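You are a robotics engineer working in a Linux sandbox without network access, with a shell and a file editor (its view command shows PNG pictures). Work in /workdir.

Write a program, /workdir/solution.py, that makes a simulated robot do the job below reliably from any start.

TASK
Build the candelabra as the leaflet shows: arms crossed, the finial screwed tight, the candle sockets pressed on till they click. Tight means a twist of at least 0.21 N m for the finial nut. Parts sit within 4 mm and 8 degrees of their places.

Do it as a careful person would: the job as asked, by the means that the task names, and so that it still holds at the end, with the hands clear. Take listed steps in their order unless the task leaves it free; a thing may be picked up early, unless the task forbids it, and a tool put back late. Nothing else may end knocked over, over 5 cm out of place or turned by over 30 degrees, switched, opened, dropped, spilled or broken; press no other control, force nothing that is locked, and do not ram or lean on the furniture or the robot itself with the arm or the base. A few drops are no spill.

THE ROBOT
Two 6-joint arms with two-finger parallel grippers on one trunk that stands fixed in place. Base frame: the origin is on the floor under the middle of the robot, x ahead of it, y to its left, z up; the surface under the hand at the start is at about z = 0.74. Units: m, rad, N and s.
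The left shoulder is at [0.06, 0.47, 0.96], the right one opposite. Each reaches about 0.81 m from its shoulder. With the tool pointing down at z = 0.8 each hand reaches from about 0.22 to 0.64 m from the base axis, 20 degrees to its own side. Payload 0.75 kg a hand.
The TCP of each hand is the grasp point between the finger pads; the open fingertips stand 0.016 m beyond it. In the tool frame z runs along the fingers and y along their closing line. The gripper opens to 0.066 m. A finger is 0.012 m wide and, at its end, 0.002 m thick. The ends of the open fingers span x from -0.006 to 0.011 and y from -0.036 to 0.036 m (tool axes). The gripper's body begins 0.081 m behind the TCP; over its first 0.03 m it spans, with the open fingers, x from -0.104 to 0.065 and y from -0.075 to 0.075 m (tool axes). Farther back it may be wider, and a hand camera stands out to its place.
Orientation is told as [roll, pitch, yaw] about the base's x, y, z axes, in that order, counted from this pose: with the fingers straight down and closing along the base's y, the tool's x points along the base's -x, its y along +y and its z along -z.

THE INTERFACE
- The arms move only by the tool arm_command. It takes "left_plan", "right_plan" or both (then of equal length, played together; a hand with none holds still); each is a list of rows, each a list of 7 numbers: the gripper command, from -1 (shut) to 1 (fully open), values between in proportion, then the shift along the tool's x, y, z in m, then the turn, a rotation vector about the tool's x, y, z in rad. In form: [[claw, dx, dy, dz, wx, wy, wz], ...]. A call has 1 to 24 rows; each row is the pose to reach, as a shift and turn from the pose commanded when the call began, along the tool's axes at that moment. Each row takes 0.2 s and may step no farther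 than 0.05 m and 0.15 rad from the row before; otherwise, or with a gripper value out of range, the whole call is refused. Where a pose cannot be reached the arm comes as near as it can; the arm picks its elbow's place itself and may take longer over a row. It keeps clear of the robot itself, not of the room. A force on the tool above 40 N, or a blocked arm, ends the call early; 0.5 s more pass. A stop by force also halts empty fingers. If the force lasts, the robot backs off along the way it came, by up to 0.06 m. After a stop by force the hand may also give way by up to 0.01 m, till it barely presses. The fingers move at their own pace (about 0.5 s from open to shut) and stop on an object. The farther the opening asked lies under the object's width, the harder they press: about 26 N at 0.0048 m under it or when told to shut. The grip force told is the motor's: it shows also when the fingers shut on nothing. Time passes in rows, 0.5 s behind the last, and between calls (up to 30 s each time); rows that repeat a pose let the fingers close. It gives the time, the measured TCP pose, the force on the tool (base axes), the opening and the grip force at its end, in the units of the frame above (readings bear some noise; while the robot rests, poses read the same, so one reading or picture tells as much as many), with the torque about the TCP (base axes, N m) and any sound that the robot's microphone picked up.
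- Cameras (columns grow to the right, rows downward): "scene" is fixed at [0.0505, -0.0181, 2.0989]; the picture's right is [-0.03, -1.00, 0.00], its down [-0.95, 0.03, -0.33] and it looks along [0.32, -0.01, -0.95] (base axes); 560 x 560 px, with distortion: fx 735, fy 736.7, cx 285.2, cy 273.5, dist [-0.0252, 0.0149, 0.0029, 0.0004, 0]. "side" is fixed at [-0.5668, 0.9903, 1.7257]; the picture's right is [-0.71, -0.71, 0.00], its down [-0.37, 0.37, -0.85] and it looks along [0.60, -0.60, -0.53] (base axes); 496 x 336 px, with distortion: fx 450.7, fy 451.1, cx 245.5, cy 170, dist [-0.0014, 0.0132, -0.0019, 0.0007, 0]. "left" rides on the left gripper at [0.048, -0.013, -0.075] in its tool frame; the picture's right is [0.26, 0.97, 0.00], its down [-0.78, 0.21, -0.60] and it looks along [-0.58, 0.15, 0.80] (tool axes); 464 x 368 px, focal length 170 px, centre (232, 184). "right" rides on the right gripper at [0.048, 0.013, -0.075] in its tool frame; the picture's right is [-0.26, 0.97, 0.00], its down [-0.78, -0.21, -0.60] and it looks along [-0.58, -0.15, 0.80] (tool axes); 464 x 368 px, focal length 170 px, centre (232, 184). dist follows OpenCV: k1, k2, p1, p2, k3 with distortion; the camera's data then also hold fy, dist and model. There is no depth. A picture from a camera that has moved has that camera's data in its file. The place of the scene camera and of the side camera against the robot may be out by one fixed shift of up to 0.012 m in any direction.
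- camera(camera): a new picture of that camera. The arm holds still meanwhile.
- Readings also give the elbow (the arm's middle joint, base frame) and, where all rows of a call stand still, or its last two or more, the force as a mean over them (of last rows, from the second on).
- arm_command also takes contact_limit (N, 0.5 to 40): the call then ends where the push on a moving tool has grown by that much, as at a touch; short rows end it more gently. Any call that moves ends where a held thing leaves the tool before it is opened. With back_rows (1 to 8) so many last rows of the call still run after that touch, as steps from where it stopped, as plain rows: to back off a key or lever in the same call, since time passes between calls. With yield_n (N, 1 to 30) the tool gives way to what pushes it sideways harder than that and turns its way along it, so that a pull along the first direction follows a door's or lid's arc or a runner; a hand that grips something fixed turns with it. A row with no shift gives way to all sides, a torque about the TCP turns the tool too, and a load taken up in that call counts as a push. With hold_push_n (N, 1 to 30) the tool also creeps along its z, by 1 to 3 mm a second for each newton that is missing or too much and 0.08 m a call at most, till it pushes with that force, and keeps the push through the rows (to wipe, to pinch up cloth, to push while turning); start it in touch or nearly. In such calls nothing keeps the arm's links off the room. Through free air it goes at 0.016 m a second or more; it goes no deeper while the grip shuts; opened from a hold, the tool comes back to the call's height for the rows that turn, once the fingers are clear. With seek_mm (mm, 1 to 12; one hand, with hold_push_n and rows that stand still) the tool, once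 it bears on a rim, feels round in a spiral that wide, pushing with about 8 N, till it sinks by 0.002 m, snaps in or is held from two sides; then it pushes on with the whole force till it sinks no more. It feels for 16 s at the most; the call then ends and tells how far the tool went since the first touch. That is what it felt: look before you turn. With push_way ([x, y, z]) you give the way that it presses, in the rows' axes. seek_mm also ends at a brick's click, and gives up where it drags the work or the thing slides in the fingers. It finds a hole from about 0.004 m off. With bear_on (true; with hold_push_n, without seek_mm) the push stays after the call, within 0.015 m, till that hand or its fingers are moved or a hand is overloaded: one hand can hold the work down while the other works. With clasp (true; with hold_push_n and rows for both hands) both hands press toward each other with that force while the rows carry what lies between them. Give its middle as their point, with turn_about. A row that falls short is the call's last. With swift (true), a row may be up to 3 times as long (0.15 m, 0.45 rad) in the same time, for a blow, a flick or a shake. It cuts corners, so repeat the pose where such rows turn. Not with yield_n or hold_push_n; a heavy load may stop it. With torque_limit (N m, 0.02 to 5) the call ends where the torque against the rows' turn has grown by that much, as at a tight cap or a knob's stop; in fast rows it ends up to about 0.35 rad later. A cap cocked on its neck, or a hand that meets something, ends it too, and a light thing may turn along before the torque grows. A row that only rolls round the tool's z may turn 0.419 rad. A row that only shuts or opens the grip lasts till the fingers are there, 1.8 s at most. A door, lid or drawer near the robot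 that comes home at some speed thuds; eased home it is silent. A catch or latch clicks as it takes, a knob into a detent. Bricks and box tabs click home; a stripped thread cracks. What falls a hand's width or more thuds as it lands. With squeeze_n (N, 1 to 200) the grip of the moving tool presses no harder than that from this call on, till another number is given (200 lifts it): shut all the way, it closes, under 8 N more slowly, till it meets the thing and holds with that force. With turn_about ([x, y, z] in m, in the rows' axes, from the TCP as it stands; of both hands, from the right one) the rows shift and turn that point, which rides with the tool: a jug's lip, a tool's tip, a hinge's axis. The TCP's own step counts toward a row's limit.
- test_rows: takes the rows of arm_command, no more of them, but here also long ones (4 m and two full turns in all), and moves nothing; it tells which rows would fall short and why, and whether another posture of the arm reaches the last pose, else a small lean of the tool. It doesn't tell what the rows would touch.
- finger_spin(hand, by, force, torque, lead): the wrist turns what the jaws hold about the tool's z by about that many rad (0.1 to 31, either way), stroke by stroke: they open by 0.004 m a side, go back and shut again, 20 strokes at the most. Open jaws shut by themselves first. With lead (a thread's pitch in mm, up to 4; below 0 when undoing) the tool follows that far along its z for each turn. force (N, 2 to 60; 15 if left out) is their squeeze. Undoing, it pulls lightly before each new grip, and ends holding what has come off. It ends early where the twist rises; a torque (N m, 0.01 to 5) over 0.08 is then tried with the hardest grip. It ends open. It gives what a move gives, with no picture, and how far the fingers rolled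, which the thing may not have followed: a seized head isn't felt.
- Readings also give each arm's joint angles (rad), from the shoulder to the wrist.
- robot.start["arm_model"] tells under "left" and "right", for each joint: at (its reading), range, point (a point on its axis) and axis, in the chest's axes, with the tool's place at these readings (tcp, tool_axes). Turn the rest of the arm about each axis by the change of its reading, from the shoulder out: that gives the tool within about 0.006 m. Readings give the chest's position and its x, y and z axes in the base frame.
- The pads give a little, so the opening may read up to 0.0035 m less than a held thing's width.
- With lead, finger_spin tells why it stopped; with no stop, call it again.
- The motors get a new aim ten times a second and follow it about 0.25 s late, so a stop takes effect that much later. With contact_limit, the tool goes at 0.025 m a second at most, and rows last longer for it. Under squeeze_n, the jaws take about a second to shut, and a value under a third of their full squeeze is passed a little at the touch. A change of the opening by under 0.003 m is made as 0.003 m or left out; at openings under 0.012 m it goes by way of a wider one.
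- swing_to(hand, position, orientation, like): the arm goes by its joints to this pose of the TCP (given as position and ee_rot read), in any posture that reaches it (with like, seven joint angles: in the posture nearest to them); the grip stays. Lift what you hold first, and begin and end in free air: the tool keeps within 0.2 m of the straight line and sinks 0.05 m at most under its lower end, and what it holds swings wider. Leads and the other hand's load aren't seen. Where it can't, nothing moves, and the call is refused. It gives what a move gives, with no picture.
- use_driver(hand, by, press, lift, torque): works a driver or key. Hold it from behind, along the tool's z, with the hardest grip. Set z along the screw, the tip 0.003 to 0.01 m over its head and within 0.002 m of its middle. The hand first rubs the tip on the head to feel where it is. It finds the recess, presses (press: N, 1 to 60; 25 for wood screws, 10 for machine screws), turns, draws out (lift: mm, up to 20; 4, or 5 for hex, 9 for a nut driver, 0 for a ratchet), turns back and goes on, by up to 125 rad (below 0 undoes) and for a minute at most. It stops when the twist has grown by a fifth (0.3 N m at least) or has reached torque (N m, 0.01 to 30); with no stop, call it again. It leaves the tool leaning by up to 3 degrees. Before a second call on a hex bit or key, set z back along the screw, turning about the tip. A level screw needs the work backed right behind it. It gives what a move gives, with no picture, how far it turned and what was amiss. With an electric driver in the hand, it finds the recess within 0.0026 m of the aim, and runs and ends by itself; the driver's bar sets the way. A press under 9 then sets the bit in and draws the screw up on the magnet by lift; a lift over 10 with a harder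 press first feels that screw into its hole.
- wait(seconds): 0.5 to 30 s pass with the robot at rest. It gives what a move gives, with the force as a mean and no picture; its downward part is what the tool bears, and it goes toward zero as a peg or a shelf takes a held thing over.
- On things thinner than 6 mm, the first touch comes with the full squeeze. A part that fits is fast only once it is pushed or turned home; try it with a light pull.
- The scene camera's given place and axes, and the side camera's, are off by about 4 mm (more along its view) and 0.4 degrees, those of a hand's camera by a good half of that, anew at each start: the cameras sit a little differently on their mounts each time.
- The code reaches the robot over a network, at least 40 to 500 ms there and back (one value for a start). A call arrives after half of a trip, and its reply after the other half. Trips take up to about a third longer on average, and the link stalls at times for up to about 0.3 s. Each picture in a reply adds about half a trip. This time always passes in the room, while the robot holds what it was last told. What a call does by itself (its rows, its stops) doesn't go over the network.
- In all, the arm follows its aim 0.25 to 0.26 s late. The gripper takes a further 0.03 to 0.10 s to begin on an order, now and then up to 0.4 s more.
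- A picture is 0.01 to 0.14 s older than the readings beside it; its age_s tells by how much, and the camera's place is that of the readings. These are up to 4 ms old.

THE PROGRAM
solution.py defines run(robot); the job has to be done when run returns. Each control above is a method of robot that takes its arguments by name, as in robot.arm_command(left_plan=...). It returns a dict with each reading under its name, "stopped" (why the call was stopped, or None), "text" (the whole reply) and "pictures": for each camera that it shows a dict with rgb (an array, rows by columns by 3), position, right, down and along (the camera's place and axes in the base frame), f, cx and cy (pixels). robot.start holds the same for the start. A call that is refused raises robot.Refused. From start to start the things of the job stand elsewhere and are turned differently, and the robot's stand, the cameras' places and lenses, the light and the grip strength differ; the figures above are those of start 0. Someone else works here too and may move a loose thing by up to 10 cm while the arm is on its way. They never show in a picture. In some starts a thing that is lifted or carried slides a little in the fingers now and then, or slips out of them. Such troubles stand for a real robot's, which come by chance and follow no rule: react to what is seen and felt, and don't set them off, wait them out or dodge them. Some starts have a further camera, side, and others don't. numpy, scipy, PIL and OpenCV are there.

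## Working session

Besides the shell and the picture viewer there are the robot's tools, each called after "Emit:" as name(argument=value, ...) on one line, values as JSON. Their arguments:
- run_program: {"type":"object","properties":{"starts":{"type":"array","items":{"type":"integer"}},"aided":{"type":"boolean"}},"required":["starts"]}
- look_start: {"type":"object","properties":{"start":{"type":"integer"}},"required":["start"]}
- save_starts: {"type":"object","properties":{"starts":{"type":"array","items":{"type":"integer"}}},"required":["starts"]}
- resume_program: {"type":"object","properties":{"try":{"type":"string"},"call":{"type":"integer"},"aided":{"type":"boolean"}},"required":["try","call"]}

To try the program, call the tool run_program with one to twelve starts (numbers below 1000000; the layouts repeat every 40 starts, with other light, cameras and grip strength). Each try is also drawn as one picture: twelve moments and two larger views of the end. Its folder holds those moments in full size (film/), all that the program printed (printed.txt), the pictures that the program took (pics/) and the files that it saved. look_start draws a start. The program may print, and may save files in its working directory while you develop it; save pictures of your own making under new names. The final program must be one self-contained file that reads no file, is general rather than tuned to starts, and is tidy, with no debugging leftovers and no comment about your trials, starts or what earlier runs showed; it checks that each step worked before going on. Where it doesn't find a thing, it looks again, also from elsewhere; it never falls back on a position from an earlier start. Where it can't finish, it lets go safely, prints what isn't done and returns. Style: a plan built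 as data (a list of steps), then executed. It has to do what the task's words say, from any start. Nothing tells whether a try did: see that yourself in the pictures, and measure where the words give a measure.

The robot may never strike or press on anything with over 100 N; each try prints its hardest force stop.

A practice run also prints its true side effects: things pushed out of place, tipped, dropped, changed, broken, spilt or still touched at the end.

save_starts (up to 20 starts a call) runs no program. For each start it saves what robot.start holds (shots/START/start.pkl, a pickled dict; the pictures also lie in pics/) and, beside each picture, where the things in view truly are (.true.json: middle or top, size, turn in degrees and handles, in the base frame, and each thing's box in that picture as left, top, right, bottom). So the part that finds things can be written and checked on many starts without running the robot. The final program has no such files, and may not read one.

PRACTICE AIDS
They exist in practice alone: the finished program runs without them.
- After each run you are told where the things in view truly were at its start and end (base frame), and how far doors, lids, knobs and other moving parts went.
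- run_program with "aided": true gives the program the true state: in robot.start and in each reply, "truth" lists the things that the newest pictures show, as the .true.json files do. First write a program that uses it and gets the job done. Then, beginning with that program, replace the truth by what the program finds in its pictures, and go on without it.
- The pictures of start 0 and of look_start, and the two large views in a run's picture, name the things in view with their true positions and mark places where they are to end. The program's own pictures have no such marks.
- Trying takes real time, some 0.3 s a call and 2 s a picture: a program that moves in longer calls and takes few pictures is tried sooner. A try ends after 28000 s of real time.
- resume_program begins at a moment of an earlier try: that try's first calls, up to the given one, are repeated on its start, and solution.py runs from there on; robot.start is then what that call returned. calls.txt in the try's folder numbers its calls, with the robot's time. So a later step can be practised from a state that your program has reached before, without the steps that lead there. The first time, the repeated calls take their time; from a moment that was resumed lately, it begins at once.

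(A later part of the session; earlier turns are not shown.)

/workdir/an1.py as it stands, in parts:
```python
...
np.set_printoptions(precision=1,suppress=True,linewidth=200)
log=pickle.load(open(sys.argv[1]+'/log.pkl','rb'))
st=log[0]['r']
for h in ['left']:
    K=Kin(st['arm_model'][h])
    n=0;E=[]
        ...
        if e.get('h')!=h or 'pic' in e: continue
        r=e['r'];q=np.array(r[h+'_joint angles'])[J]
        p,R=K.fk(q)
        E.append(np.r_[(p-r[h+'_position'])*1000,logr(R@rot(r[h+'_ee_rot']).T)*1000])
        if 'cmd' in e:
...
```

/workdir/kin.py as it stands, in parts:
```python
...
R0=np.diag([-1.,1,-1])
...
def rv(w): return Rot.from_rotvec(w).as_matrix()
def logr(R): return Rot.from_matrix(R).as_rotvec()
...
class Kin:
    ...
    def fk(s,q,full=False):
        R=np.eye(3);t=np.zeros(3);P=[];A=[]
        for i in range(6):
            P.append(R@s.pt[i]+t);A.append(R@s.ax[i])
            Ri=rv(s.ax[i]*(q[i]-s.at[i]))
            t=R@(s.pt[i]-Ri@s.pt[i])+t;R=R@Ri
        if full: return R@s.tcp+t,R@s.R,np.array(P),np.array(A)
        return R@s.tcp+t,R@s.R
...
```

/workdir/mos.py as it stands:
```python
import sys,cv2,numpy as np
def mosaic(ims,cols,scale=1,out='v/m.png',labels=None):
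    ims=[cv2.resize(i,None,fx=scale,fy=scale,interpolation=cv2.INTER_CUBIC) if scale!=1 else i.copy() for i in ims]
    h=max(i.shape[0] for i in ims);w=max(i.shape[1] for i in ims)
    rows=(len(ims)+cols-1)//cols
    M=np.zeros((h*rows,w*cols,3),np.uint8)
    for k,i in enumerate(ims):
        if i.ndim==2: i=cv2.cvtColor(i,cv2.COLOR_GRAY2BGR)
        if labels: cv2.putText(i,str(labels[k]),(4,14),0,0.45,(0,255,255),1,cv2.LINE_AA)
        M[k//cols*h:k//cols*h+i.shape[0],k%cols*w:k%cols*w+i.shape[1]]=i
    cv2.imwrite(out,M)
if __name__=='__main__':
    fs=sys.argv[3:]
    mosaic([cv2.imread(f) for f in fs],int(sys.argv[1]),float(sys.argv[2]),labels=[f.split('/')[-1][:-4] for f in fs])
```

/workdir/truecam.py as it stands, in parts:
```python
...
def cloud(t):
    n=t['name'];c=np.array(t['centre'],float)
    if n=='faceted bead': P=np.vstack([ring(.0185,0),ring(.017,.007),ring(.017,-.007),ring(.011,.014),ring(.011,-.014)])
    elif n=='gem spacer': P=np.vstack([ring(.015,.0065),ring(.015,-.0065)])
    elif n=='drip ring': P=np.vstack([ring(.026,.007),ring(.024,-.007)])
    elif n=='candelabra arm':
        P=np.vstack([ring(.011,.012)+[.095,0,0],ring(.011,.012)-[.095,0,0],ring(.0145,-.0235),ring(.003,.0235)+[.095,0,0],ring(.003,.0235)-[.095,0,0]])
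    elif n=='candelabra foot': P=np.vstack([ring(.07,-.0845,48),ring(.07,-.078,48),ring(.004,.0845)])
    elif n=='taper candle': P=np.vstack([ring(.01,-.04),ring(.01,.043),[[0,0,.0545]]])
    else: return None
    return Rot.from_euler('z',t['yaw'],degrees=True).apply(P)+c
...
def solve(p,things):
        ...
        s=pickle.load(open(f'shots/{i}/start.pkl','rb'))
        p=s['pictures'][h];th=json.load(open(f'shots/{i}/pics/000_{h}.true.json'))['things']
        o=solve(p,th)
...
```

View /workdir/v/m.png

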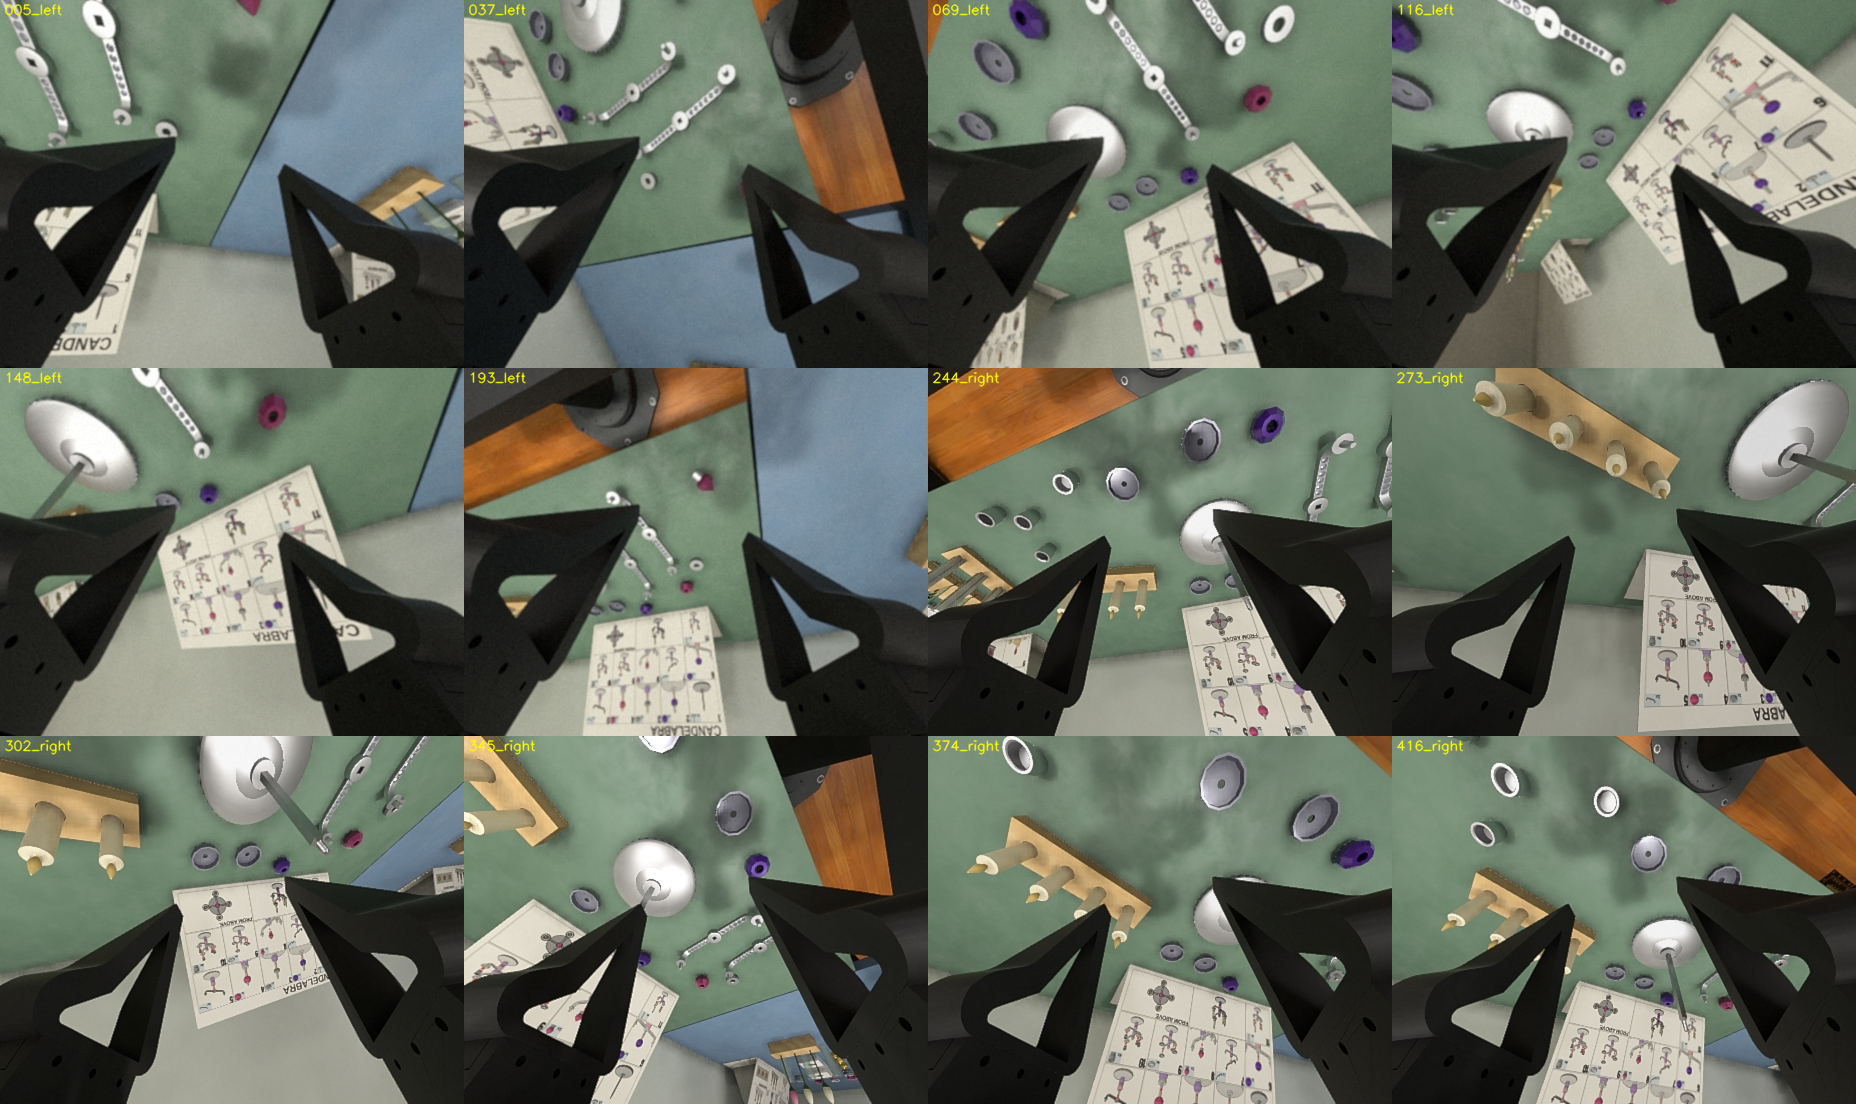

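```bash
cd /workdir; cat > sfm.py <<'E'
import pickle,sys,cv2,time
from kin import *
from scipy.optimize import least_squares
from scipy.sparse import lil_matrix,coo_matrix
import scipy.sparse as sp, scipy.sparse.linalg as spl
np.set_printoptions(precision=1,suppress=True,linewidth=200)
d=sys.argv[1]
log=pickle.load(open(d+'/log.pkl','rb'))
views=[];last={}
for e in log:
    r=e['r']
    if 'left_position' in r: last=r
    if 'pic' in e:
        p=r['pictures'][e['h']];U,_,V=np.linalg.svd(np.array([p['right'],p['down'],p['along']]).T)
        views.append(dict(h=e['h'],p=p,c=np.array(p['position']),R=U@V,q=np.array(last[e['h']+'_joint angles'])[J],truth=r['truth']))
masks={}
for h in('left','right'):
    m=np.percentile([v['p']['rgb'].max(2) for v in views if v['h']==h],70,axis=0)<70
    masks[h]=255-255*cv2.dilate(m.astype(np.uint8),np.ones((9,9)))
sift=cv2.SIFT_create(contrastThreshold=0.02,enable_precise_upscale=True)
for v in views:
    g=cv2.cvtColor(v['p']['rgb'],cv2.COLOR_RGB2GRAY)
    k,de=sift.detectAndCompute(g,masks[v['h']])
    v['uv']=np.array([x.pt for x in k])+0.5;de=np.sqrt(de/de.sum(1,keepdims=True));v['de']=de
    v['n']=np.c_[(v['uv']-[232,184])/v['p']['f'],np.ones(len(k))]
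par={}
def find(a):
    while par.setdefault(a,a)!=a: a=par[a]
    return a
pairs=[]
for i,a in enumerate(views):
    for j,b in enumerate(views[:i]):
        if a['R'][:,2]@b['R'][:,2]<0.5: continue
        S=a['de']@b['de'].T;k=S.argmax(1);s2=np.sort(S,1)[:,-2:];dd=np.sqrt(np.maximum(2-2*s2,0))
        ok=(dd[:,1]<.78*dd[:,0])&(S.argmax(0)[k]==np.arange(len(k)))
        ia=np.nonzero(ok)[0];ib=k[ok]
        ra=a['n'][ia]@a['R'].T;rb=b['n'][ib]@b['R'].T
        ra/=np.linalg.norm(ra,axis=1)[:,None];rb/=np.linalg.norm(rb,axis=1)[:,None]
        t=b['c']-a['c'];n=np.cross(t,ra);n/=np.linalg.norm(n,axis=1)[:,None]
        g=abs((n*rb).sum(1))<.2
        ia=ia[g];ib=ib[g]
        if len(ia)<15: continue
        E,m=cv2.findEssentialMat(a['n'][ia,:2],b['n'][ib,:2],np.eye(3),cv2.USAC_ACCURATE,.999,1/170)
        if m is None or m.sum()<15: continue
        for x,y in zip(ia[m[:,0]>0],ib[m[:,0]>0]): pairs.append((S[x,y],(i,x),(j,y)))
mem={}
for s,a,b in sorted(pairs,reverse=True):
    A=find(a);B=find(b)
    if A==B: continue
    ma=mem.get(A,{a[0]});mb=mem.get(B,{b[0]})
    if ma&mb: continue
    par[A]=B;mem[B]=ma|mb
tr={}
for a in list(par): tr.setdefault(find(a),[]).append(a)
tr=[t for t in tr.values() if len(t)>=3]
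X=[];obs=[]
for t in tr:
    A=np.zeros((3,3));b=np.zeros(3);rs=[]
    for i,k in t:
        r=views[i]['R']@views[i]['n'][k];r/=np.linalg.norm(r);P=np.eye(3)-np.outer(r,r);A+=P;b+=P@views[i]['c'];rs.append(r)
    rs=np.array(rs)
    if (rs@rs.T).min()>np.cos(.2): continue
    x=np.linalg.solve(A,b)
    if min(((x-views[i]['c'])@views[i]['R'][:,2]) for i,k in t)<.08: continue
    for i,k in t: obs.append((i,len(X),*views[i]['n'][k,:2]))
    X.append(x)
X=np.array(X);nf=len(X)
fixed=[]
th={(t['name'],tuple(t['centre'])):t for v in views for t in v['truth']}
for (n,c),t in th.items():
    if n!='faceted bead': continue
    for i,v in enumerate(views):
        q=(np.array(c)-v['c'])@v['R']
        if q[2]<.1: continue
        u=q[:2]/q[2]*170+[232,184]
        im=v['p']['rgb'].astype(int)
        m=((im[...,0]+im[...,2])/2>im[...,1]*1.7+8).astype(np.uint8)
        N,L,S,C=cv2.connectedComponentsWithStats(m)
        for k in range(1,N):
            ar=(.017/q[2]*170)**2*np.pi*np.linalg.norm(q)/q[2]
            if np.linalg.norm(C[k]-u)<25 and .65*ar<S[k,4]<1.4*ar:
                hull=cv2.convexHull(np.argwhere(L==k)[:,::-1].astype(np.int32));M=cv2.moments(hull);cc=np.array([M['m10'],M['m01']])/M['m00']+.5
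                if masks[v['h']][int(cc[1]),int(cc[0])] and 15<cc[0]<449 and 15<cc[1]<353: obs.append((i,nf+len(fixed),*((cc-[232,184])/v['p']['f'])))
    fixed.append(c)
X=np.vstack([X,fixed]);obs=np.array(obs);I=obs[:,0].astype(int);K=obs[:,1].astype(int);U=obs[:,2:]
print(len(X),len(obs),(K>=nf).sum())
C=np.array([v['c'] for v in views]);Rm=np.array([v['R'] for v in views]);C0=C.copy();Rm0=Rm.copy();nv=len(views)
def skew(v):
    S=np.zeros((len(v),3,3));S[:,0,1]=-v[:,2];S[:,0,2]=v[:,1];S[:,1,2]=-v[:,0];return S-S.transpose(0,2,1)
for it,sc in enumerate([20]*4+[8]*4+[3]*4+[1.5]*5+[.7]*8):
    dW=X[K]-C[I];q=np.einsum('nij,ni->nj',Rm[I],dW);z=np.maximum(q[:,2],.02)
    r=(q[:,:2]/z[:,None]-U)*170
    w=1/np.sqrt(1+(r**2).sum(1)/sc**2)/max(sc*.6,.4)
    D=np.zeros((len(q),2,3));D[:,0,0]=D[:,1,1]=1/z;D[:,:,2]=-q[:,:2]/z[:,None]**2
    D=D@Rm[I].transpose(0,2,1)*170*w[:,None,None]
    Jb=np.concatenate([-D,D@skew(dW),D],2)
    cols=np.c_[I[:,None]*6+np.arange(6),nv*6+K[:,None]*3+np.arange(3)]
    Jm=coo_matrix((Jb.ravel(),(np.repeat(np.arange(2*len(q)),9),np.repeat(cols,2,0).ravel())),shape=(2*len(q),nv*6+3*len(X))).tocsr()
    pw=np.r_[np.tile([1/.02]*3+[1/.15]*3,nv),np.full(3*nf,10.),np.full(3*len(fixed),1e4)]**2
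    pr=np.r_[np.c_[C-C0,Rot.from_matrix(Rm@Rm0.transpose(0,2,1)).as_rotvec()].ravel(),np.zeros(3*nf),(X[nf:]-fixed).ravel()]
    dx=spl.spsolve((Jm.T@Jm+sp.diags(pw)).tocsc(),-(Jm.T@(r*w[:,None]).ravel()+pw*pr))
    dc=dx[:nv*6].reshape(-1,6);C+=dc[:,:3];Rm=Rot.from_rotvec(dc[:,3:]).as_matrix()@Rm;X+=dx[nv*6:].reshape(-1,3)
e=np.linalg.norm(r,axis=1);print(np.median(e),(e<1).mean(),np.median(e[K>=nf]))
out=[]
for i,v in enumerate(views):
    n=((I==i)&(e<1)).sum()
    out.append(dict(h=v['h'],q=v['q'],c0=C0[i],R0=Rm0[i],c=C[i],R=Rm[i],n=n,p=v['p'],obs=(X[K[(I==i)&(e<1.5)]],U[(I==i)&(e<1.5)])))
    if i%3==0: print(v['h'],n,v['q'],(C[i]-C0[i])*1000,np.degrees(logr(Rm0[i].T@Rm[i])))
pickle.dump((out,log[0]['r']['arm_model']),open(d+'/sfm.pkl','wb'))
E
time python3 sfm.py runs/005_start0
```

```text
1928 19042 0
0.3167878391600484 0.8007037075937401 nan
left 62 [ 0.4  0.1  1.9 -0.2  1.   0.5] [ 0.1 -4.9  2.5] [ 0.2 -0.8 -1.5]
left 145 [ 0.8  0.2  1.5  0.   1.4 -0.8] [ 4.  -0.4  0.6] [-1.8 -0.9 -0.6]
left 158 [ 0.7  0.4  1.4 -0.   1.4  1. ] [ 0.8 -2.8  5.4] [ 1.7 -1.2 -0.8]
left 395 [0.7 0.1 1.8 0.  1.3 0.4] [ 0.7 -2.4  4.6] [ 0.3 -1.6 -1.2]
left 103 [ 0.7  0.8  0.7  0.1  1.5 -0.4] [ 2.8  2.1 -0.4] [-1.3 -1.5 -0.8]
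left 213 [0.8 0.6 1.1 0.1 1.1 0. ] [0.8 1.8 0.1] [-0.7 -1.2 -1.4]
left 394 [ 0.6  0.3  1.5 -0.1  1.1  0.1] [ 0.5 -0.9  1.7] [-0.3 -1.1 -1.4]
left 324 [ 0.7  0.4  1.3 -0.1  1.1 -0.6] [2.9 1.  0.2] [-1.3 -0.6 -1. ]
left 321 [ 0.6  0.6  1.1 -0.   1.5  0.5] [-0.3 -1.1  2.1] [ 0.5 -1.6 -1.1]
left 328 [ 0.3  0.2  1.7  0.3  0.9 -0.6] [2.9 0.8 1.7] [-1.3  0.  -0.9]
left 157 [ 1.1  0.3  1.7 -0.   1.   1.6] [-0.4 -3.7  3.1] [ 1.5 -0.2 -0.9]
left 368 [ 0.6  0.4  1.5  0.   1.3 -0.1] [ 0.8 -0.6  1.7] [-0.7 -1.3 -1.3]
left 378 [ 0.7  0.6  1.3 -0.3  1.1 -0.2] [1.  1.3 1. ] [-0.6 -1.3 -1.3]
left 309 [ 0.3  0.2  1.7 -0.   1.2 -0.2] [ 2.2 -0.7  2.4] [-0.7 -1.2 -1.1]
left 61 [ 1.1  0.6  1.2  0.   1.4 -0.1] [2.4 1.2 1.9] [-0.8 -1.8 -1.2]
right 116 [0.9 0.4 1.4 0.  1.4 1. ] [-1.8  1.2 -3.7] [-0.6  0.9 -1.5]
right 76 [0.6 0.2 1.8 0.  1.2 0.4] [-1.   0.  -2.5] [-0.2  0.7 -1.9]
right 58 [ 0.8  0.4  1.4 -0.   1.3 -0.4] [ 1.4 -2.3 -2.8] [ 0.1  0.3 -2. ]
right 6 [ 0.3 -0.2  2.  -0.   1.3  0.2] [ -5.6 -12.9  -2.6] [-0.3  2.4 -1.7]
right 62 [ 0.9  0.7  0.9  0.   1.6 -0.2] [ 1.3 -1.6 -2.3] [ 0.   0.2 -1.7]
right 90 [ 0.5  0.8  0.7  0.4  1.4 -0.9] [ 0.9 -2.4 -5.7] [ 0.5  0.  -1.6]
right 34 [ 0.6 -0.   2.1 -0.1  1.   0.6] [-1.5  0.6 -1.6] [-0.1  1.1 -1.9]
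right 65 [ 0.9  0.7  0.9 -0.   1.6 -0.2] [ 2.  -3.  -1.7] [ 0.1  0.3 -1.7]
right 101 [ 0.7  0.6  1.   0.   1.5 -0.5] [-0.  -1.8 -5.7] [-0.   0.1 -1.8]
right 37 [ 1.1  0.6  1.2 -0.   1.4 -0. ] [ 1.3 -1.9 -2.7] [-0.2  0.3 -1.8]
right 16 [ 0.7  0.3  1.6 -0.   1.3  1. ] [ 2.8  3.  -5.1] [-0.5  0.6 -1.3]
right 5 [0.3 0.4 1.3 0.  1.5 0.4] [ 3.1 22.5 55.2] [ 4.8  6.5 -6.8]
right 62 [ 0.8  0.   1.9 -0.3  1.  -1.2] [ 6.3 -3.1 -2.2] [ 0.2  0.7 -2.3]
right 36 [ 0.3 -0.1  1.9  0.2  1.1  0.1] [-0.9 -0.5 -3.9] [-0.2  0.5 -1.9]
right 24 [0.6 0.1 1.9 0.  1.2 0.6] [-2.2  0.7 -2.2] [-0.3  0.9 -1.8]
numpy/_core/fromnumeric.py:3860: RuntimeWarning: Mean of empty slice.
  return _methods._mean(a, axis=axis, dtype=dtype,
numpy/_core/_methods.py:144: RuntimeWarning: invalid value encountered in scalar divide
  ret = ret.dtype.type(ret / rcount)

real	1m8.952s
user	1m16.226s
sys	0m2.001s
```

```bash
cd /workdir; cat > t.py <<'E'
import pickle,cv2,numpy as np
log=pickle.load(open('runs/005_start0/log.pkl','rb'))
pics=[e for e in log if 'pic' in e]
e=pics[15];print([t['name'] for t in e['r']['truth']])
im=e['r']['pictures']['left']['rgb'];print(type(im),im.dtype)
im=im.astype(int)
m=((im[...,0]+im[...,2])/2>im[...,1]*1.7+8).astype(np.uint8)
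N,L,S,C=cv2.connectedComponentsWithStats(m);print(S[S[:,4]>20],C[S[:,4]>20])
print(set(t['name'] for e in pics for t in e['r']['truth']))
E
python3 t.py
```

```text
['candelabra foot', 'faceted bead', 'gem spacer', 'faceted bead', 'candelabra arm', 'faceted bead', 'candelabra arm', 'drip ring', 'taper candle', 'drip ring', 'taper candle', 'drip ring', 'taper candle', 'drip ring', 'taper candle', 'finial nut']
<class 'numpy.ndarray'> uint8
[[     0      0    464    368 170538]
 [   454     72     10     13     80]
 [   312    143     16      8     80]
 [   315    153      9      4     25]] [[231.31134996 183.57535564]
 [459.675       78.875     ]
 [319.675      146.5375    ]
 [318.52       154.16      ]]
{'candelabra arm', 'taper candle', 'candelabra foot', 'drip ring', 'faceted bead', 'gem spacer', 'finial nut'}
```

```bash
cd /workdir; sed -i 's/im\[...,1\]\*1.7+8).astype/im[...,1]*1.15+6).astype/; s/if i%3==0: print/if i%10==0: print/' sfm.py; time python3 sfm.py runs/005_start0
cat > fitk.py <<'E'
import pickle,sys
from kin import *
from scipy.optimize import least_squares
np.set_printoptions(precision=2,suppress=True,linewidth=200)
views,am=pickle.load(open(sys.argv[1]+'/sfm.pkl','rb'))
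for h in('left','right'):
    K=Kin(am[h]);vs=[v for v in views if v['h']==h and v['n']>45]
    for v in vs:
        p,R,P,A=K.fk(v['q'],True)
        v['lc']=R.T@(v['c0']-p);v['lR']=R.T@v['R0']
        m=[(.8,(P[1]+P[2])/2,1),(.6,(P[2]+P[3])/2,2),(.5,P[4],3),(.9,P[5]+.03*R[:,2],5)]
        v['tau']=np.array([sum(np.cross(c-P[j],[0,0,-9.8*ms])@A[j] for ms,c,k in m if k>=j) for j in range(6)])
    lc=np.mean([v['lc'] for v in vs],0);lR=Rot.from_matrix([v['lR'] for v in vs]).mean().as_matrix();print(h,len(vs),lc*1000,np.std([v['lc'] for v in vs],0)*1000)
    def model(x,v):
        dq=x[:6]+x[12:18]*v['tau']+x[24:30]*(v['q']-K.at)
        p,R=K.fk(v['q']+dq)
        c=p+R@(lc+x[6:9]);Rc=R@rv(x[9:12])@lR
        G=rv(x[21:24]);o=np.array([.06,.47*(1 if h=='left' else -1),.96])
        return G@(c-o)+o+x[18:21],G@Rc
    def res(x,pw):
        o=[]
        for v in vs:
            c,R=model(x,v);o+=list(np.r_[(v['c']-c)*1000,np.degrees(logr(v['R']@R.T))*4])
        return np.r_[o,x*pw]
    for name,free in [('off+cam',range(12)),('+flex',range(18)),('+base',range(24)),('+scale',range(30))]:
        pw=np.full(30,1e6);pw[list(free)]=10
        r=least_squares(res,np.zeros(30),args=(pw,),loss='soft_l1',x_scale=1/pw)
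        e=r.fun[:-30].reshape(-1,6)
        x=r.x
        print(name,'mad',np.median(abs(e),0)*1.48*[1,1,1,.25,.25,.25],'\n  off',np.degrees(x[:6]),'cam',x[6:9]*1000,np.degrees(x[9:12]),'flex',np.degrees(x[12:18]),'base',x[18:21]*1000,np.degrees(x[21:24]),'scale',x[24:]*100)
E
python3 fitk.py runs/005_start0
```

```text
1928 19170 128
0.3164377039463654 0.8018779342723005 0.2873823343622805
left 62 [ 0.4  0.1  1.9 -0.2  1.   0.5] [-4.3 -3.7 -2.3] [-0.2 -0.9 -1.9]
left 131 [0.3 0.2 1.5 0.  1.4 0.3] [-4.1 -0.9 -2. ] [-0.5 -1.6 -1.5]
left 392 [ 0.5 -0.   2.1 -0.1  1.  -0.2] [-2.3 -0.  -1.1] [-1.2 -0.7 -1.4]
left 160 [ 1.1  0.3  1.7 -0.   1.   1.6] [-4.4 -3.7 -1.8] [ 1.3 -0.5 -1.3]
left 222 [ 0.6 -0.1  1.9  0.1  0.8 -0.2] [-2.9 -0.7 -1.9] [-1.4 -0.1 -1.3]
right 106 [ 0.8  0.4  1.4 -0.   1.  -0.5] [-1.7 -3.1 -7.3] [-0.1  0.4 -2.6]
right 93 [ 0.5  0.8  0.7  0.4  1.4 -0.9] [-0.7 -2.9 -7.7] [ 0.5  0.  -2.1]
right 35 [ 0.2  0.2  1.7  0.2  1.  -0.4] [-3.8 -1.5 -4.1] [ 0.1  0.3 -2.4]
right 169 [0.8 0.2 1.8 0.  1.2 0.1] [-3.7 -2.5 -7.9] [-0.7  0.3 -2.3]
left 44 [ 47.85 -12.86 -75.56] [0.61 0.4  0.4 ]
off+cam mad [0.55 1.22 0.83 0.09 0.15 0.07] 
  off [-0.16 -0.19  0.54  1.51 -1.59 -0.11] cam [4.31 0.81 0.  ] [ 0.08 -0.16  0.1 ] flex [ 0.  0.  0. -0. -0. -0.] base [-0. -0. -0.] [ 0. -0.  0.] scale [ 0.  0. -0.  0.  0. -0.]
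+flex mad [0.55 1.41 0.65 0.1  0.13 0.07] 
  off [-0.15 -0.59  0.65  1.52 -1.54 -0.11] cam [4.12 0.87 0.55] [ 0.07 -0.14  0.1 ] flex [-0.    0.04 -0.02 -0.01 -0.01 -0.01] base [-0. -0. -0.] [ 0. -0.  0.] scale [ 0.  0. -0.  0. -0. -0.]
+base mad [0.43 0.48 0.6  0.07 0.1  0.06] 
  off [-0.29 -0.06 -0.16  1.58 -1.28 -0.32] cam [ 3.24  1.62 -0.8 ] [ 0.17 -0.11  0.31] flex [ 0.    0.   -0.01 -0.16 -0.08 -0.01] base [-4.97 -1.13 -1.68] [0.23 0.14 0.29] scale [-0.  0. -0.  0. -0. -0.]
+scale mad [0.4  0.44 0.55 0.07 0.1  0.07] 
  off [-0.31  0.37 -0.36  1.57 -1.33 -0.32] cam [ 3.23  1.68 -0.73] [ 0.17 -0.11  0.32] flex [ 0.   -0.03  0.02  1.02 -0.05 -0.01] base [-5.34 -0.94 -1.11] [0.22 0.13 0.31] scale [-0.2   0.3   0.02  1.8   0.07 -0.01]
right 29 [ 47.47  12.71 -75.18] [0.55 0.38 0.46]
off+cam mad [0.76 0.56 1.05 0.14 0.16 0.09] 
  off [ 0.35  0.07  0.63 -1.11 -1.16 -0.67] cam [4.75 1.01 2.1 ] [ 0.17  0.2  -0.67] flex [-0. -0. -0. -0. -0. -0.] base [-0.  0. -0.] [-0. -0.  0.] scale [ 0. -0.  0.  0.  0. -0.]
+flex mad [0.64 0.57 0.9  0.12 0.13 0.11] 
  off [ 0.35  0.28  0.16 -1.14 -1.16 -0.66] cam [4.77 1.02 1.69] [ 0.16  0.19 -0.66] flex [ 0.   -0.02  0.1  -0.22 -0.33 -0.02] base [-0.  0. -0.] [-0. -0.  0.] scale [ 0.  0.  0.  0. -0.  0.]
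+base mad [0.67 0.61 0.94 0.04 0.1  0.08] 
  off [ 0.14  0.17  0.12 -0.93 -0.87 -0.71] cam [4.89 0.75 0.59] [ 0.11  0.19 -0.71] flex [-0.   -0.01  0.09 -0.26 -0.34 -0.  ] base [ 0.44  0.48 -3.06] [-0.07 -0.27  0.14] scale [ 0. -0.  0.  0. -0. -0.]
+scale mad [0.6  0.47 0.91 0.05 0.09 0.07] 
  off [ 0.15  0.24 -0.31 -0.91 -0.78 -0.71] cam [4.86 0.66 0.94] [ 0.11  0.19 -0.71] flex [ 0.   -0.02  0.16  0.07 -0.05  0.  ] base [-0.09 -0.06 -2.64] [-0.1  -0.25  0.15] scale [-0.01  0.46  0.54  0.54  0.68 -0.01]
real	1m40.069s
user	1m46.317s
sys	0m2.800s
```

```bash
cd /workdir; cat > t.py <<'E'
import pickle,cv2,numpy as np
from kin import *
from mos import mosaic
np.set_printoptions(precision=4,suppress=True,linewidth=200)
ims=[]
for h in('left','right'):
    L=[];Rs=[];fs=[]
    for i in range(40):
        s=pickle.load(open(f'shots/{i}/start.pkl','rb'))
        p=s['pictures'][h];m=s['arm_model'][h]
        R=np.array(m['tool_axes']).T;t=np.array(s[h+'_position'])
        L.append(R.T@(p['position']-t));Rs.append(R.T@np.array([p['right'],p['down'],p['along']]).T);fs.append([p['f'],p['cx'],p['cy']])
        if i<8: ims.append(np.ascontiguousarray((p['rgb'][125:205,160:310,::-1])))
    print(np.mean(L,0),np.std(L,0),'\n',np.mean(Rs,0),np.std(Rs,0).max(),np.mean(fs,0),np.std(fs,0))
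for im in ims: im[::10,::10]=(0,0,255)
mosaic(ims,4,3)
E
python3 t.py
```

```text
[ 0.0476 -0.0127 -0.0757] [0.0004 0.0004 0.0002] 
 [[ 0.2558 -0.7758 -0.5768]
 [ 0.9667  0.2052  0.1528]
 [-0.0001 -0.5967  0.8025]] 0.001073774793328395 [169.6 232.  184. ] [0. 0. 0.]
[ 0.0477  0.0127 -0.0752] [0.0001 0.0001 0.0002] 
 [[-0.2562 -0.7757 -0.5767]
 [ 0.9666 -0.2056 -0.1528]
 [-0.0001 -0.5966  0.8025]] 0.0010371029014878117 [169.6 232.  184. ] [0. 0. 0.]
```

View /workdir/v/m.png

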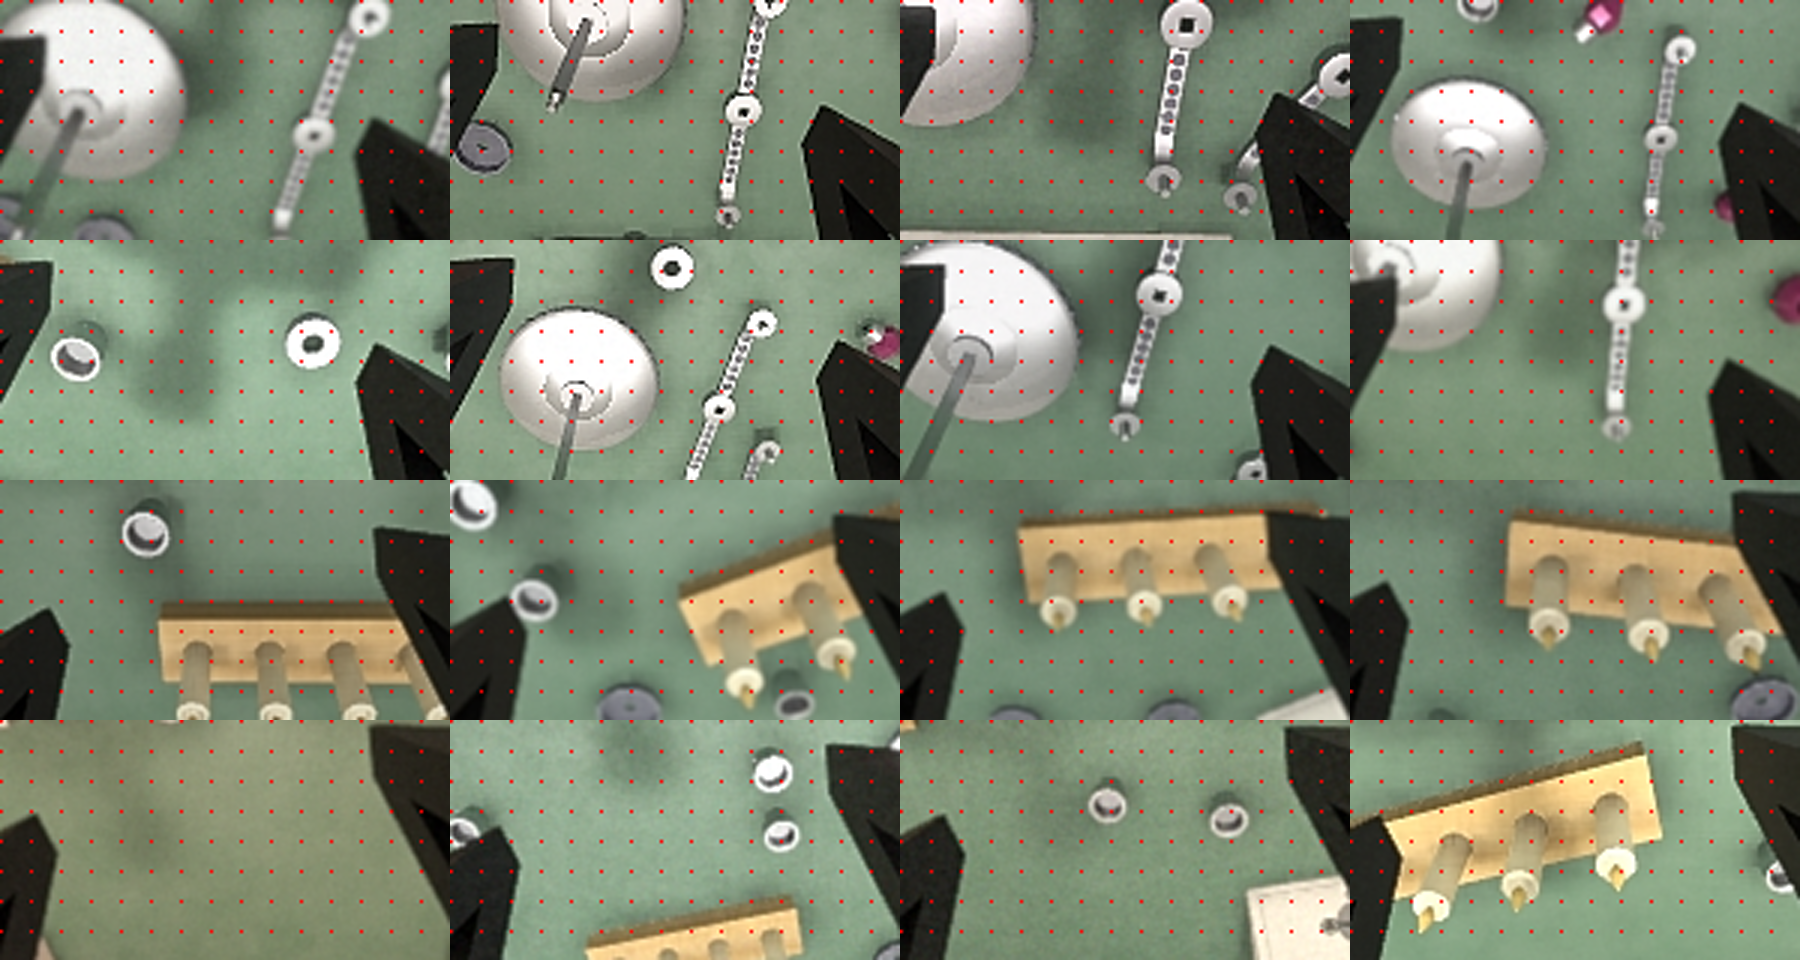

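```bash
cd /workdir; cat > an2.py <<'E'
import pickle,sys
from kin import *
np.set_printoptions(precision=1,suppress=True,linewidth=200)
log=pickle.load(open(sys.argv[1]+'/log.pkl','rb'))
st=log[0]['r']
for h in ['left','right']:
    K=Kin(st['arm_model'][h]);D=[];prev=None;S=[]
    for e in log:
        if e.get('h')!=h or 'cmd' not in e: continue
        r=e['r'];q=np.array(r[h+'_joint angles'])[J]
        if len(e['qs'])>2:
            p,R,P,A=K.fk(q,True)
            m=[(.8,(P[1]+P[2])/2,1),(.6,(P[2]+P[3])/2,2),(.5,P[4],3),(.9,P[5]+.03*R[:,2],5)]
            tau=np.array([sum(np.cross(c-P[j],[0,0,-9.8*ms])@A[j] for ms,c,k in m if k>=j) for j in range(6)])
            D.append([(q-e['qs'][-1])*1000,(e['qs'][-1]-e['qs'][-2])*1000,tau])
        elif len(e['qs'])==1: S.append([(q-e['qs'][-1])*1000,(e['qs'][-1]-prev)*1000,(q-pq)*1000])
        prev=e['qs'][-1];pq=q
    D=np.array(D);S=np.array(S)
    for j in range(6):
        k=abs(D[:,1,j])>12
        A=np.c_[np.ones(k.sum()),np.sign(D[k,1,j]),D[k,2,j]*(j>0),D[k,2,j]*np.sign(D[k,1,j])*(j>0),D[k,1,j]/100]
        x=np.linalg.lstsq(A,D[k,0,j],rcond=None)[0]
        kk=[(abs(S[:,2,j])>2.5)&(np.sign(S[:,1,j])==s)&(np.sign(S[:,2,j])==s) for s in(1,-1)]
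        print(h,j,'fast +',[round(f(D[k&(D[:,1,j]>0),0,j]),1) for f in(np.mean,np.std)],'-',[round(f(D[k&(D[:,1,j]<0),0,j]),1) for f in(np.mean,np.std)],'fit',x,round(np.std(A@x-D[k,0,j]),1),'slow',[(round(S[a,0,j].mean(),1),round(S[a,0,j].std(),1),a.sum()) for a in kk if a.any()])
E
python3 an2.py runs/005_start0 | sed 's/np.float64//g; s/np.int64//g'
```

```text
left 0 fast + [(-0.5), (4.1)] - [(2.6), (4.2)] fit [ 1.2 -3.   0.   0.   2.9] 4.1 slow [((-3.3), (1.9), (4)), ((1.8), (1.7), (6))]
left 1 fast + [(3.1), (4.1)] - [(23.6), (7.2)] fit [ 6.6  7.6  1.3 -2.2 -4.4] 3.3 slow [((3.2), (2.4), (13)), ((28.1), (4.8), (13))]
left 2 fast + [(0.3), (5.7)] - [(22.8), (10.0)] fit [ 23.1 -10.5  -2.7   0.9  -6.2] 7.7 slow [((1.9), (3.9), (28)), ((19.8), (5.1), (27))]
left 3 fast + [(-7.2), (2.5)] - [(4.6), (2.0)] fit [-0.6 -3.7  5.5  2.1 -3. ] 1.6 slow []
left 4 fast + [(-6.0), (7.0)] - [(4.2), (5.9)] fit [-1.3 -0.6  1.8 -2.6 -7.9] 5.9 slow [((-4.2), (3.6), (25)), ((2.5), (2.6), (24))]
left 5 fast + [(-2.8), (4.7)] - [(4.6), (4.1)] fit [     0.9     -2.2 -17786.1  20964.2     -1.5] 4.3 slow [((-2.3), (2.8), (9)), ((2.9), (2.6), (10))]
right 0 fast + [(-1.4), (2.7)] - [(1.5), (3.6)] fit [ 0.1 -1.4  0.   0.   0. ] 3.2 slow [((-4.1), (2.4), (12)), ((3.6), (2.2), (14))]
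right 1 fast + [(3.7), (4.0)] - [(26.8), (7.1)] fit [-4.7 -3.8  2.7 -1.5  0.4] 3.9 slow [((5.4), (1.8), (9)), ((27.0), (9.4), (5))]
right 2 fast + [(-3.4), (5.6)] - [(20.0), (7.7)] fit [ 48.  -33.2  -8.5   4.6  -1.1] 6.4 slow [((1.0), (3.4), (22)), ((13.4), (2.7), (25))]
right 3 fast + [(-6.3), (4.0)] - [(5.4), (3.1)] fit [-1.2 -4.6 -1.2 -4.4 -1.7] 3.6 slow [((-1.6), (2.3), (5)), ((2.3), (6.0), (5))]
right 4 fast + [(-6.4), (6.5)] - [(6.9), (4.8)] fit [-0.5 -3.2  8.6  1.9 -4.3] 5.4 slow [((-1.8), (1.5), (27)), ((3.5), (2.2), (25))]
right 5 fast + [(-4.7), (3.0)] - [(4.8), (4.8)] fit [     0.5     -7.   -5548.5 -27097.2      2.2] 3.7 slow [((-4.3), (7.9), (18)), ((2.3), (2.4), (22))]
```

```bash
cd /workdir; cat > lay.py <<'E'
import json,glob,numpy as np
def layout(i):
    seen={}
    for f in glob.glob(f'/workdir/shots/{i%40}/pics/*.true.json'):
        for t in json.load(open(f))['things']: seen[(t['name'],tuple(t['centre']))]=t
    return list(seen.values())
if __name__=='__main__':
  for i in range(40):
    ts=layout(i);o=[]
    def d(t): return np.hypot(t['centre'][0]-.06,t['centre'][1]-.47),np.hypot(t['centre'][0]-.06,t['centre'][1]+.47)
    s=f'{i:2d} '
    for n,k in [('candelabra foot','foot'),('faceted bead','bead'),('gem spacer','sp'),('candelabra arm','arm'),('finial nut','fin'),('drip ring','ring'),('taper candle','cand')]:
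        D=np.array([d(t) for t in ts if t['name']==n])
        if k=='foot': s+=f'{k} {D[0,0]:.2f}/{D[0,1]:.2f} '
        elif k in('ring','cand'): s+=f'{k} R{D[:,1].max():.2f} best{D.min(1).max():.2f} '
        else: s+=f'{k} {D[:,0].min():.2f}-{D[:,0].max():.2f} '
    print(s)
E
python3 lay.py
```

```text
 0 foot 0.65/0.61 bead 0.50-0.69 sp 0.49-0.49 arm 0.42-0.52 fin 0.29-0.29 ring R0.72 best0.72 cand R0.55 best0.55 
 1 foot 0.52/0.65 bead 0.32-0.56 sp 0.44-0.44 arm 0.46-0.64 fin 0.56-0.56 ring R0.69 best0.67 cand R0.60 best0.60 
 2 foot 0.59/0.65 bead 0.27-0.50 sp 0.21-0.21 arm 0.43-0.48 fin 0.31-0.31 ring R0.63 best0.63 cand R0.57 best0.57 
 3 foot 0.62/0.68 bead 0.31-0.50 sp 0.50-0.50 arm 0.30-0.48 fin 0.46-0.46 ring R0.63 best0.63 cand R0.56 best0.56 
 4 foot 0.56/0.48 bead 0.30-0.43 sp 0.50-0.50 arm 0.35-0.45 fin 0.51-0.51 ring R0.60 best0.60 cand R0.54 best0.54 
 5 foot 0.52/0.70 bead 0.36-0.44 sp 0.40-0.40 arm 0.44-0.52 fin 0.29-0.29 ring R0.86 best0.70 cand R0.65 best0.65 
 6 foot 0.66/0.62 bead 0.27-0.54 sp 0.34-0.34 arm 0.53-0.56 fin 0.40-0.40 ring R0.56 best0.56 cand R0.52 best0.52 
 7 foot 0.53/0.64 bead 0.31-0.69 sp 0.23-0.23 arm 0.29-0.41 fin 0.48-0.48 ring R0.61 best0.47 cand R0.50 best0.50 
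 8 foot 0.48/0.57 bead 0.29-0.44 sp 0.43-0.43 arm 0.32-0.46 fin 0.49-0.49 ring R0.62 best0.60 cand R0.55 best0.55 
 9 foot 0.58/0.71 bead 0.30-0.51 sp 0.43-0.43 arm 0.40-0.51 fin 0.53-0.53 ring R0.78 best0.71 cand R0.66 best0.66 
10 foot 0.60/0.62 bead 0.39-0.47 sp 0.31-0.31 arm 0.42-0.52 fin 0.27-0.27 ring R0.42 best0.42 cand R0.49 best0.49 
11 foot 0.62/0.72 bead 0.37-0.46 sp 0.50-0.50 arm 0.52-0.57 fin 0.29-0.29 ring R0.83 best0.70 cand R0.71 best0.71 
12 foot 0.55/0.67 bead 0.21-0.52 sp 0.42-0.42 arm 0.37-0.64 fin 0.32-0.32 ring R0.54 best0.54 cand R0.55 best0.55 
13 foot 0.65/0.62 bead 0.37-0.63 sp 0.26-0.26 arm 0.49-0.51 fin 0.48-0.48 ring R0.49 best0.49 cand R0.63 best0.63 
14 foot 0.45/0.66 bead 0.29-0.43 sp 0.21-0.21 arm 0.60-0.61 fin 0.44-0.44 ring R0.59 best0.59 cand R0.53 best0.53 
15 foot 0.63/0.56 bead 0.39-0.69 sp 0.49-0.49 arm 0.41-0.58 fin 0.48-0.48 ring R0.60 best0.60 cand R0.50 best0.50 
16 foot 0.69/0.67 bead 0.32-0.53 sp 0.59-0.59 arm 0.40-0.45 fin 0.60-0.60 ring R0.50 best0.50 cand R0.64 best0.64 
17 foot 0.59/0.64 bead 0.23-0.52 sp 0.46-0.46 arm 0.38-0.41 fin 0.30-0.30 ring R0.55 best0.55 cand R0.55 best0.55 
18 foot 0.56/0.57 bead 0.26-0.60 sp 0.31-0.31 arm 0.37-0.47 fin 0.26-0.26 ring R0.59 best0.59 cand R0.51 best0.51 
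19 foot 0.53/0.53 bead 0.26-0.34 sp 0.35-0.35 arm 0.37-0.65 fin 0.33-0.33 ring R0.63 best0.60 cand R0.55 best0.55 
20 foot 0.50/0.71 bead 0.25-0.45 sp 0.33-0.33 arm 0.36-0.44 fin 0.36-0.36 ring R0.72 best0.65 cand R0.65 best0.65 
21 foot 0.41/0.66 bead 0.17-0.48 sp 0.24-0.24 arm 0.26-0.31 fin 0.47-0.47 ring R0.70 best0.52 cand R0.58 best0.58 
22 foot 0.50/0.60 bead 0.42-0.54 sp 0.37-0.37 arm 0.33-0.37 fin 0.38-0.38 ring R0.63 best0.62 cand R0.56 best0.56 
23 foot 0.51/0.65 bead 0.24-0.59 sp 0.36-0.36 arm 0.31-0.39 fin 0.54-0.54 ring R0.71 best0.63 cand R0.53 best0.53 
24 foot 0.62/0.71 bead 0.24-0.63 sp 0.35-0.35 arm 0.48-0.58 fin 0.42-0.42 ring R0.56 best0.56 cand R0.60 best0.60 
25 foot 0.55/0.71 bead 0.23-0.54 sp 0.35-0.35 arm 0.41-0.48 fin 0.29-0.29 ring R0.78 best0.71 cand R0.60 best0.60 
26 foot 0.68/0.65 bead 0.44-0.63 sp 0.31-0.31 arm 0.52-0.53 fin 0.39-0.39 ring R0.59 best0.55 cand R0.59 best0.59 
27 foot 0.52/0.59 bead 0.25-0.67 sp 0.47-0.47 arm 0.43-0.56 fin 0.34-0.34 ring R0.61 best0.61 cand R0.53 best0.53 
28 foot 0.58/0.47 bead 0.34-0.41 sp 0.26-0.26 arm 0.47-0.54 fin 0.45-0.45 ring R0.44 best0.44 cand R0.47 best0.47 
29 foot 0.62/0.70 bead 0.27-0.44 sp 0.38-0.38 arm 0.44-0.54 fin 0.51-0.51 ring R0.69 best0.69 cand R0.59 best0.59 
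30 foot 0.52/0.78 bead 0.29-0.49 sp 0.32-0.32 arm 0.44-0.49 fin 0.39-0.39 ring R0.84 best0.67 cand R0.68 best0.65 
31 foot 0.53/0.59 bead 0.40-0.52 sp 0.54-0.54 arm 0.38-0.39 fin 0.29-0.29 ring R0.75 best0.66 cand R0.58 best0.58 
32 foot 0.50/0.59 bead 0.31-0.57 sp 0.43-0.43 arm 0.41-0.46 fin 0.24-0.24 ring R0.74 best0.66 cand R0.57 best0.57 
33 foot 0.54/0.67 bead 0.19-0.60 sp 0.23-0.23 arm 0.37-0.46 fin 0.35-0.35 ring R0.58 best0.58 cand R0.58 best0.58 
34 foot 0.59/0.58 bead 0.43-0.52 sp 0.34-0.34 arm 0.43-0.64 fin 0.34-0.34 ring R0.75 best0.66 cand R0.54 best0.54 
35 foot 0.49/0.57 bead 0.17-0.45 sp 0.36-0.36 arm 0.27-0.36 fin 0.27-0.27 ring R0.73 best0.52 cand R0.55 best0.55 
36 foot 0.51/0.76 bead 0.26-0.59 sp 0.36-0.36 arm 0.35-0.38 fin 0.58-0.58 ring R0.70 best0.66 cand R0.62 best0.62 
37 foot 0.51/0.67 bead 0.21-0.45 sp 0.32-0.32 arm 0.35-0.56 fin 0.39-0.39 ring R0.76 best0.47 cand R0.60 best0.60 
38 foot 0.56/0.63 bead 0.28-0.51 sp 0.63-0.63 arm 0.39-0.47 fin 0.36-0.36 ring R0.52 best0.52 cand R0.57 best0.57 
39 foot 0.55/0.83 bead 0.20-0.44 sp 0.55-0.55 arm 0.32-0.58 fin 0.28-0.28 ring R0.67 best0.51 cand R0.65 best0.63 
```

```bash
cd /workdir
cat > t.py <<'E'
import pickle,numpy as np
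from kin import *
np.set_printoptions(precision=5,suppress=True,linewidth=200)
for h,s_ in(('left',-1),('right',1)):
    o=[]
    for i in range(40):
        s=pickle.load(open(f'shots/{i}/start.pkl','rb'));m=s['arm_model'][h]
        P=np.array(m['point']);q=np.array(m['at'])[J];u=P[3]-P[1];f=P[5]-P[3];t=np.array(m['tcp'])-P[5]
        az=s_*q[0];e=np.array([np.cos(az),np.sin(az),0]);n=np.array([-np.sin(az),np.cos(az),0])
        R=rv([0,0,az])@rv([0,q[1]+q[2],0])@rv([0,0,s_*q[3]])@rv([0,q[4],0])@rv([0,0,s_*q[5]])
        o.append([np.linalg.norm(u),np.linalg.norm(f),np.linalg.norm(t),np.arctan2(u@e,u[2])-q[1],np.arctan2(f@e,f[2])-q[1]-q[2],u@n,f@n,*logr(R.T@np.array(m['tool_axes']).T),*(R.T@t)])
    print(np.mean(o,0),'\n',np.std(o,0))
E
python3 t.py
```

```text
[ 0.30585  0.3      0.19974  0.19598 -0.00003 -0.       0.00001  0.00001 -0.0008  -0.00081 -0.00008 -0.00001  0.19974] 
 [0.00003 0.00004 0.00004 0.00011 0.00017 0.00003 0.00004 0.00009 0.00007 0.00008 0.00004 0.00004 0.00004]
[ 0.30585  0.29999  0.19975  0.19595 -0.      -0.       0.00001  0.      -0.00078  0.00078 -0.00009 -0.       0.19975] 
 [0.00003 0.00004 0.00004 0.0001  0.00016 0.00003 0.00005 0.00006 0.00009 0.00008 0.00004 0.00004 0.00004]
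```

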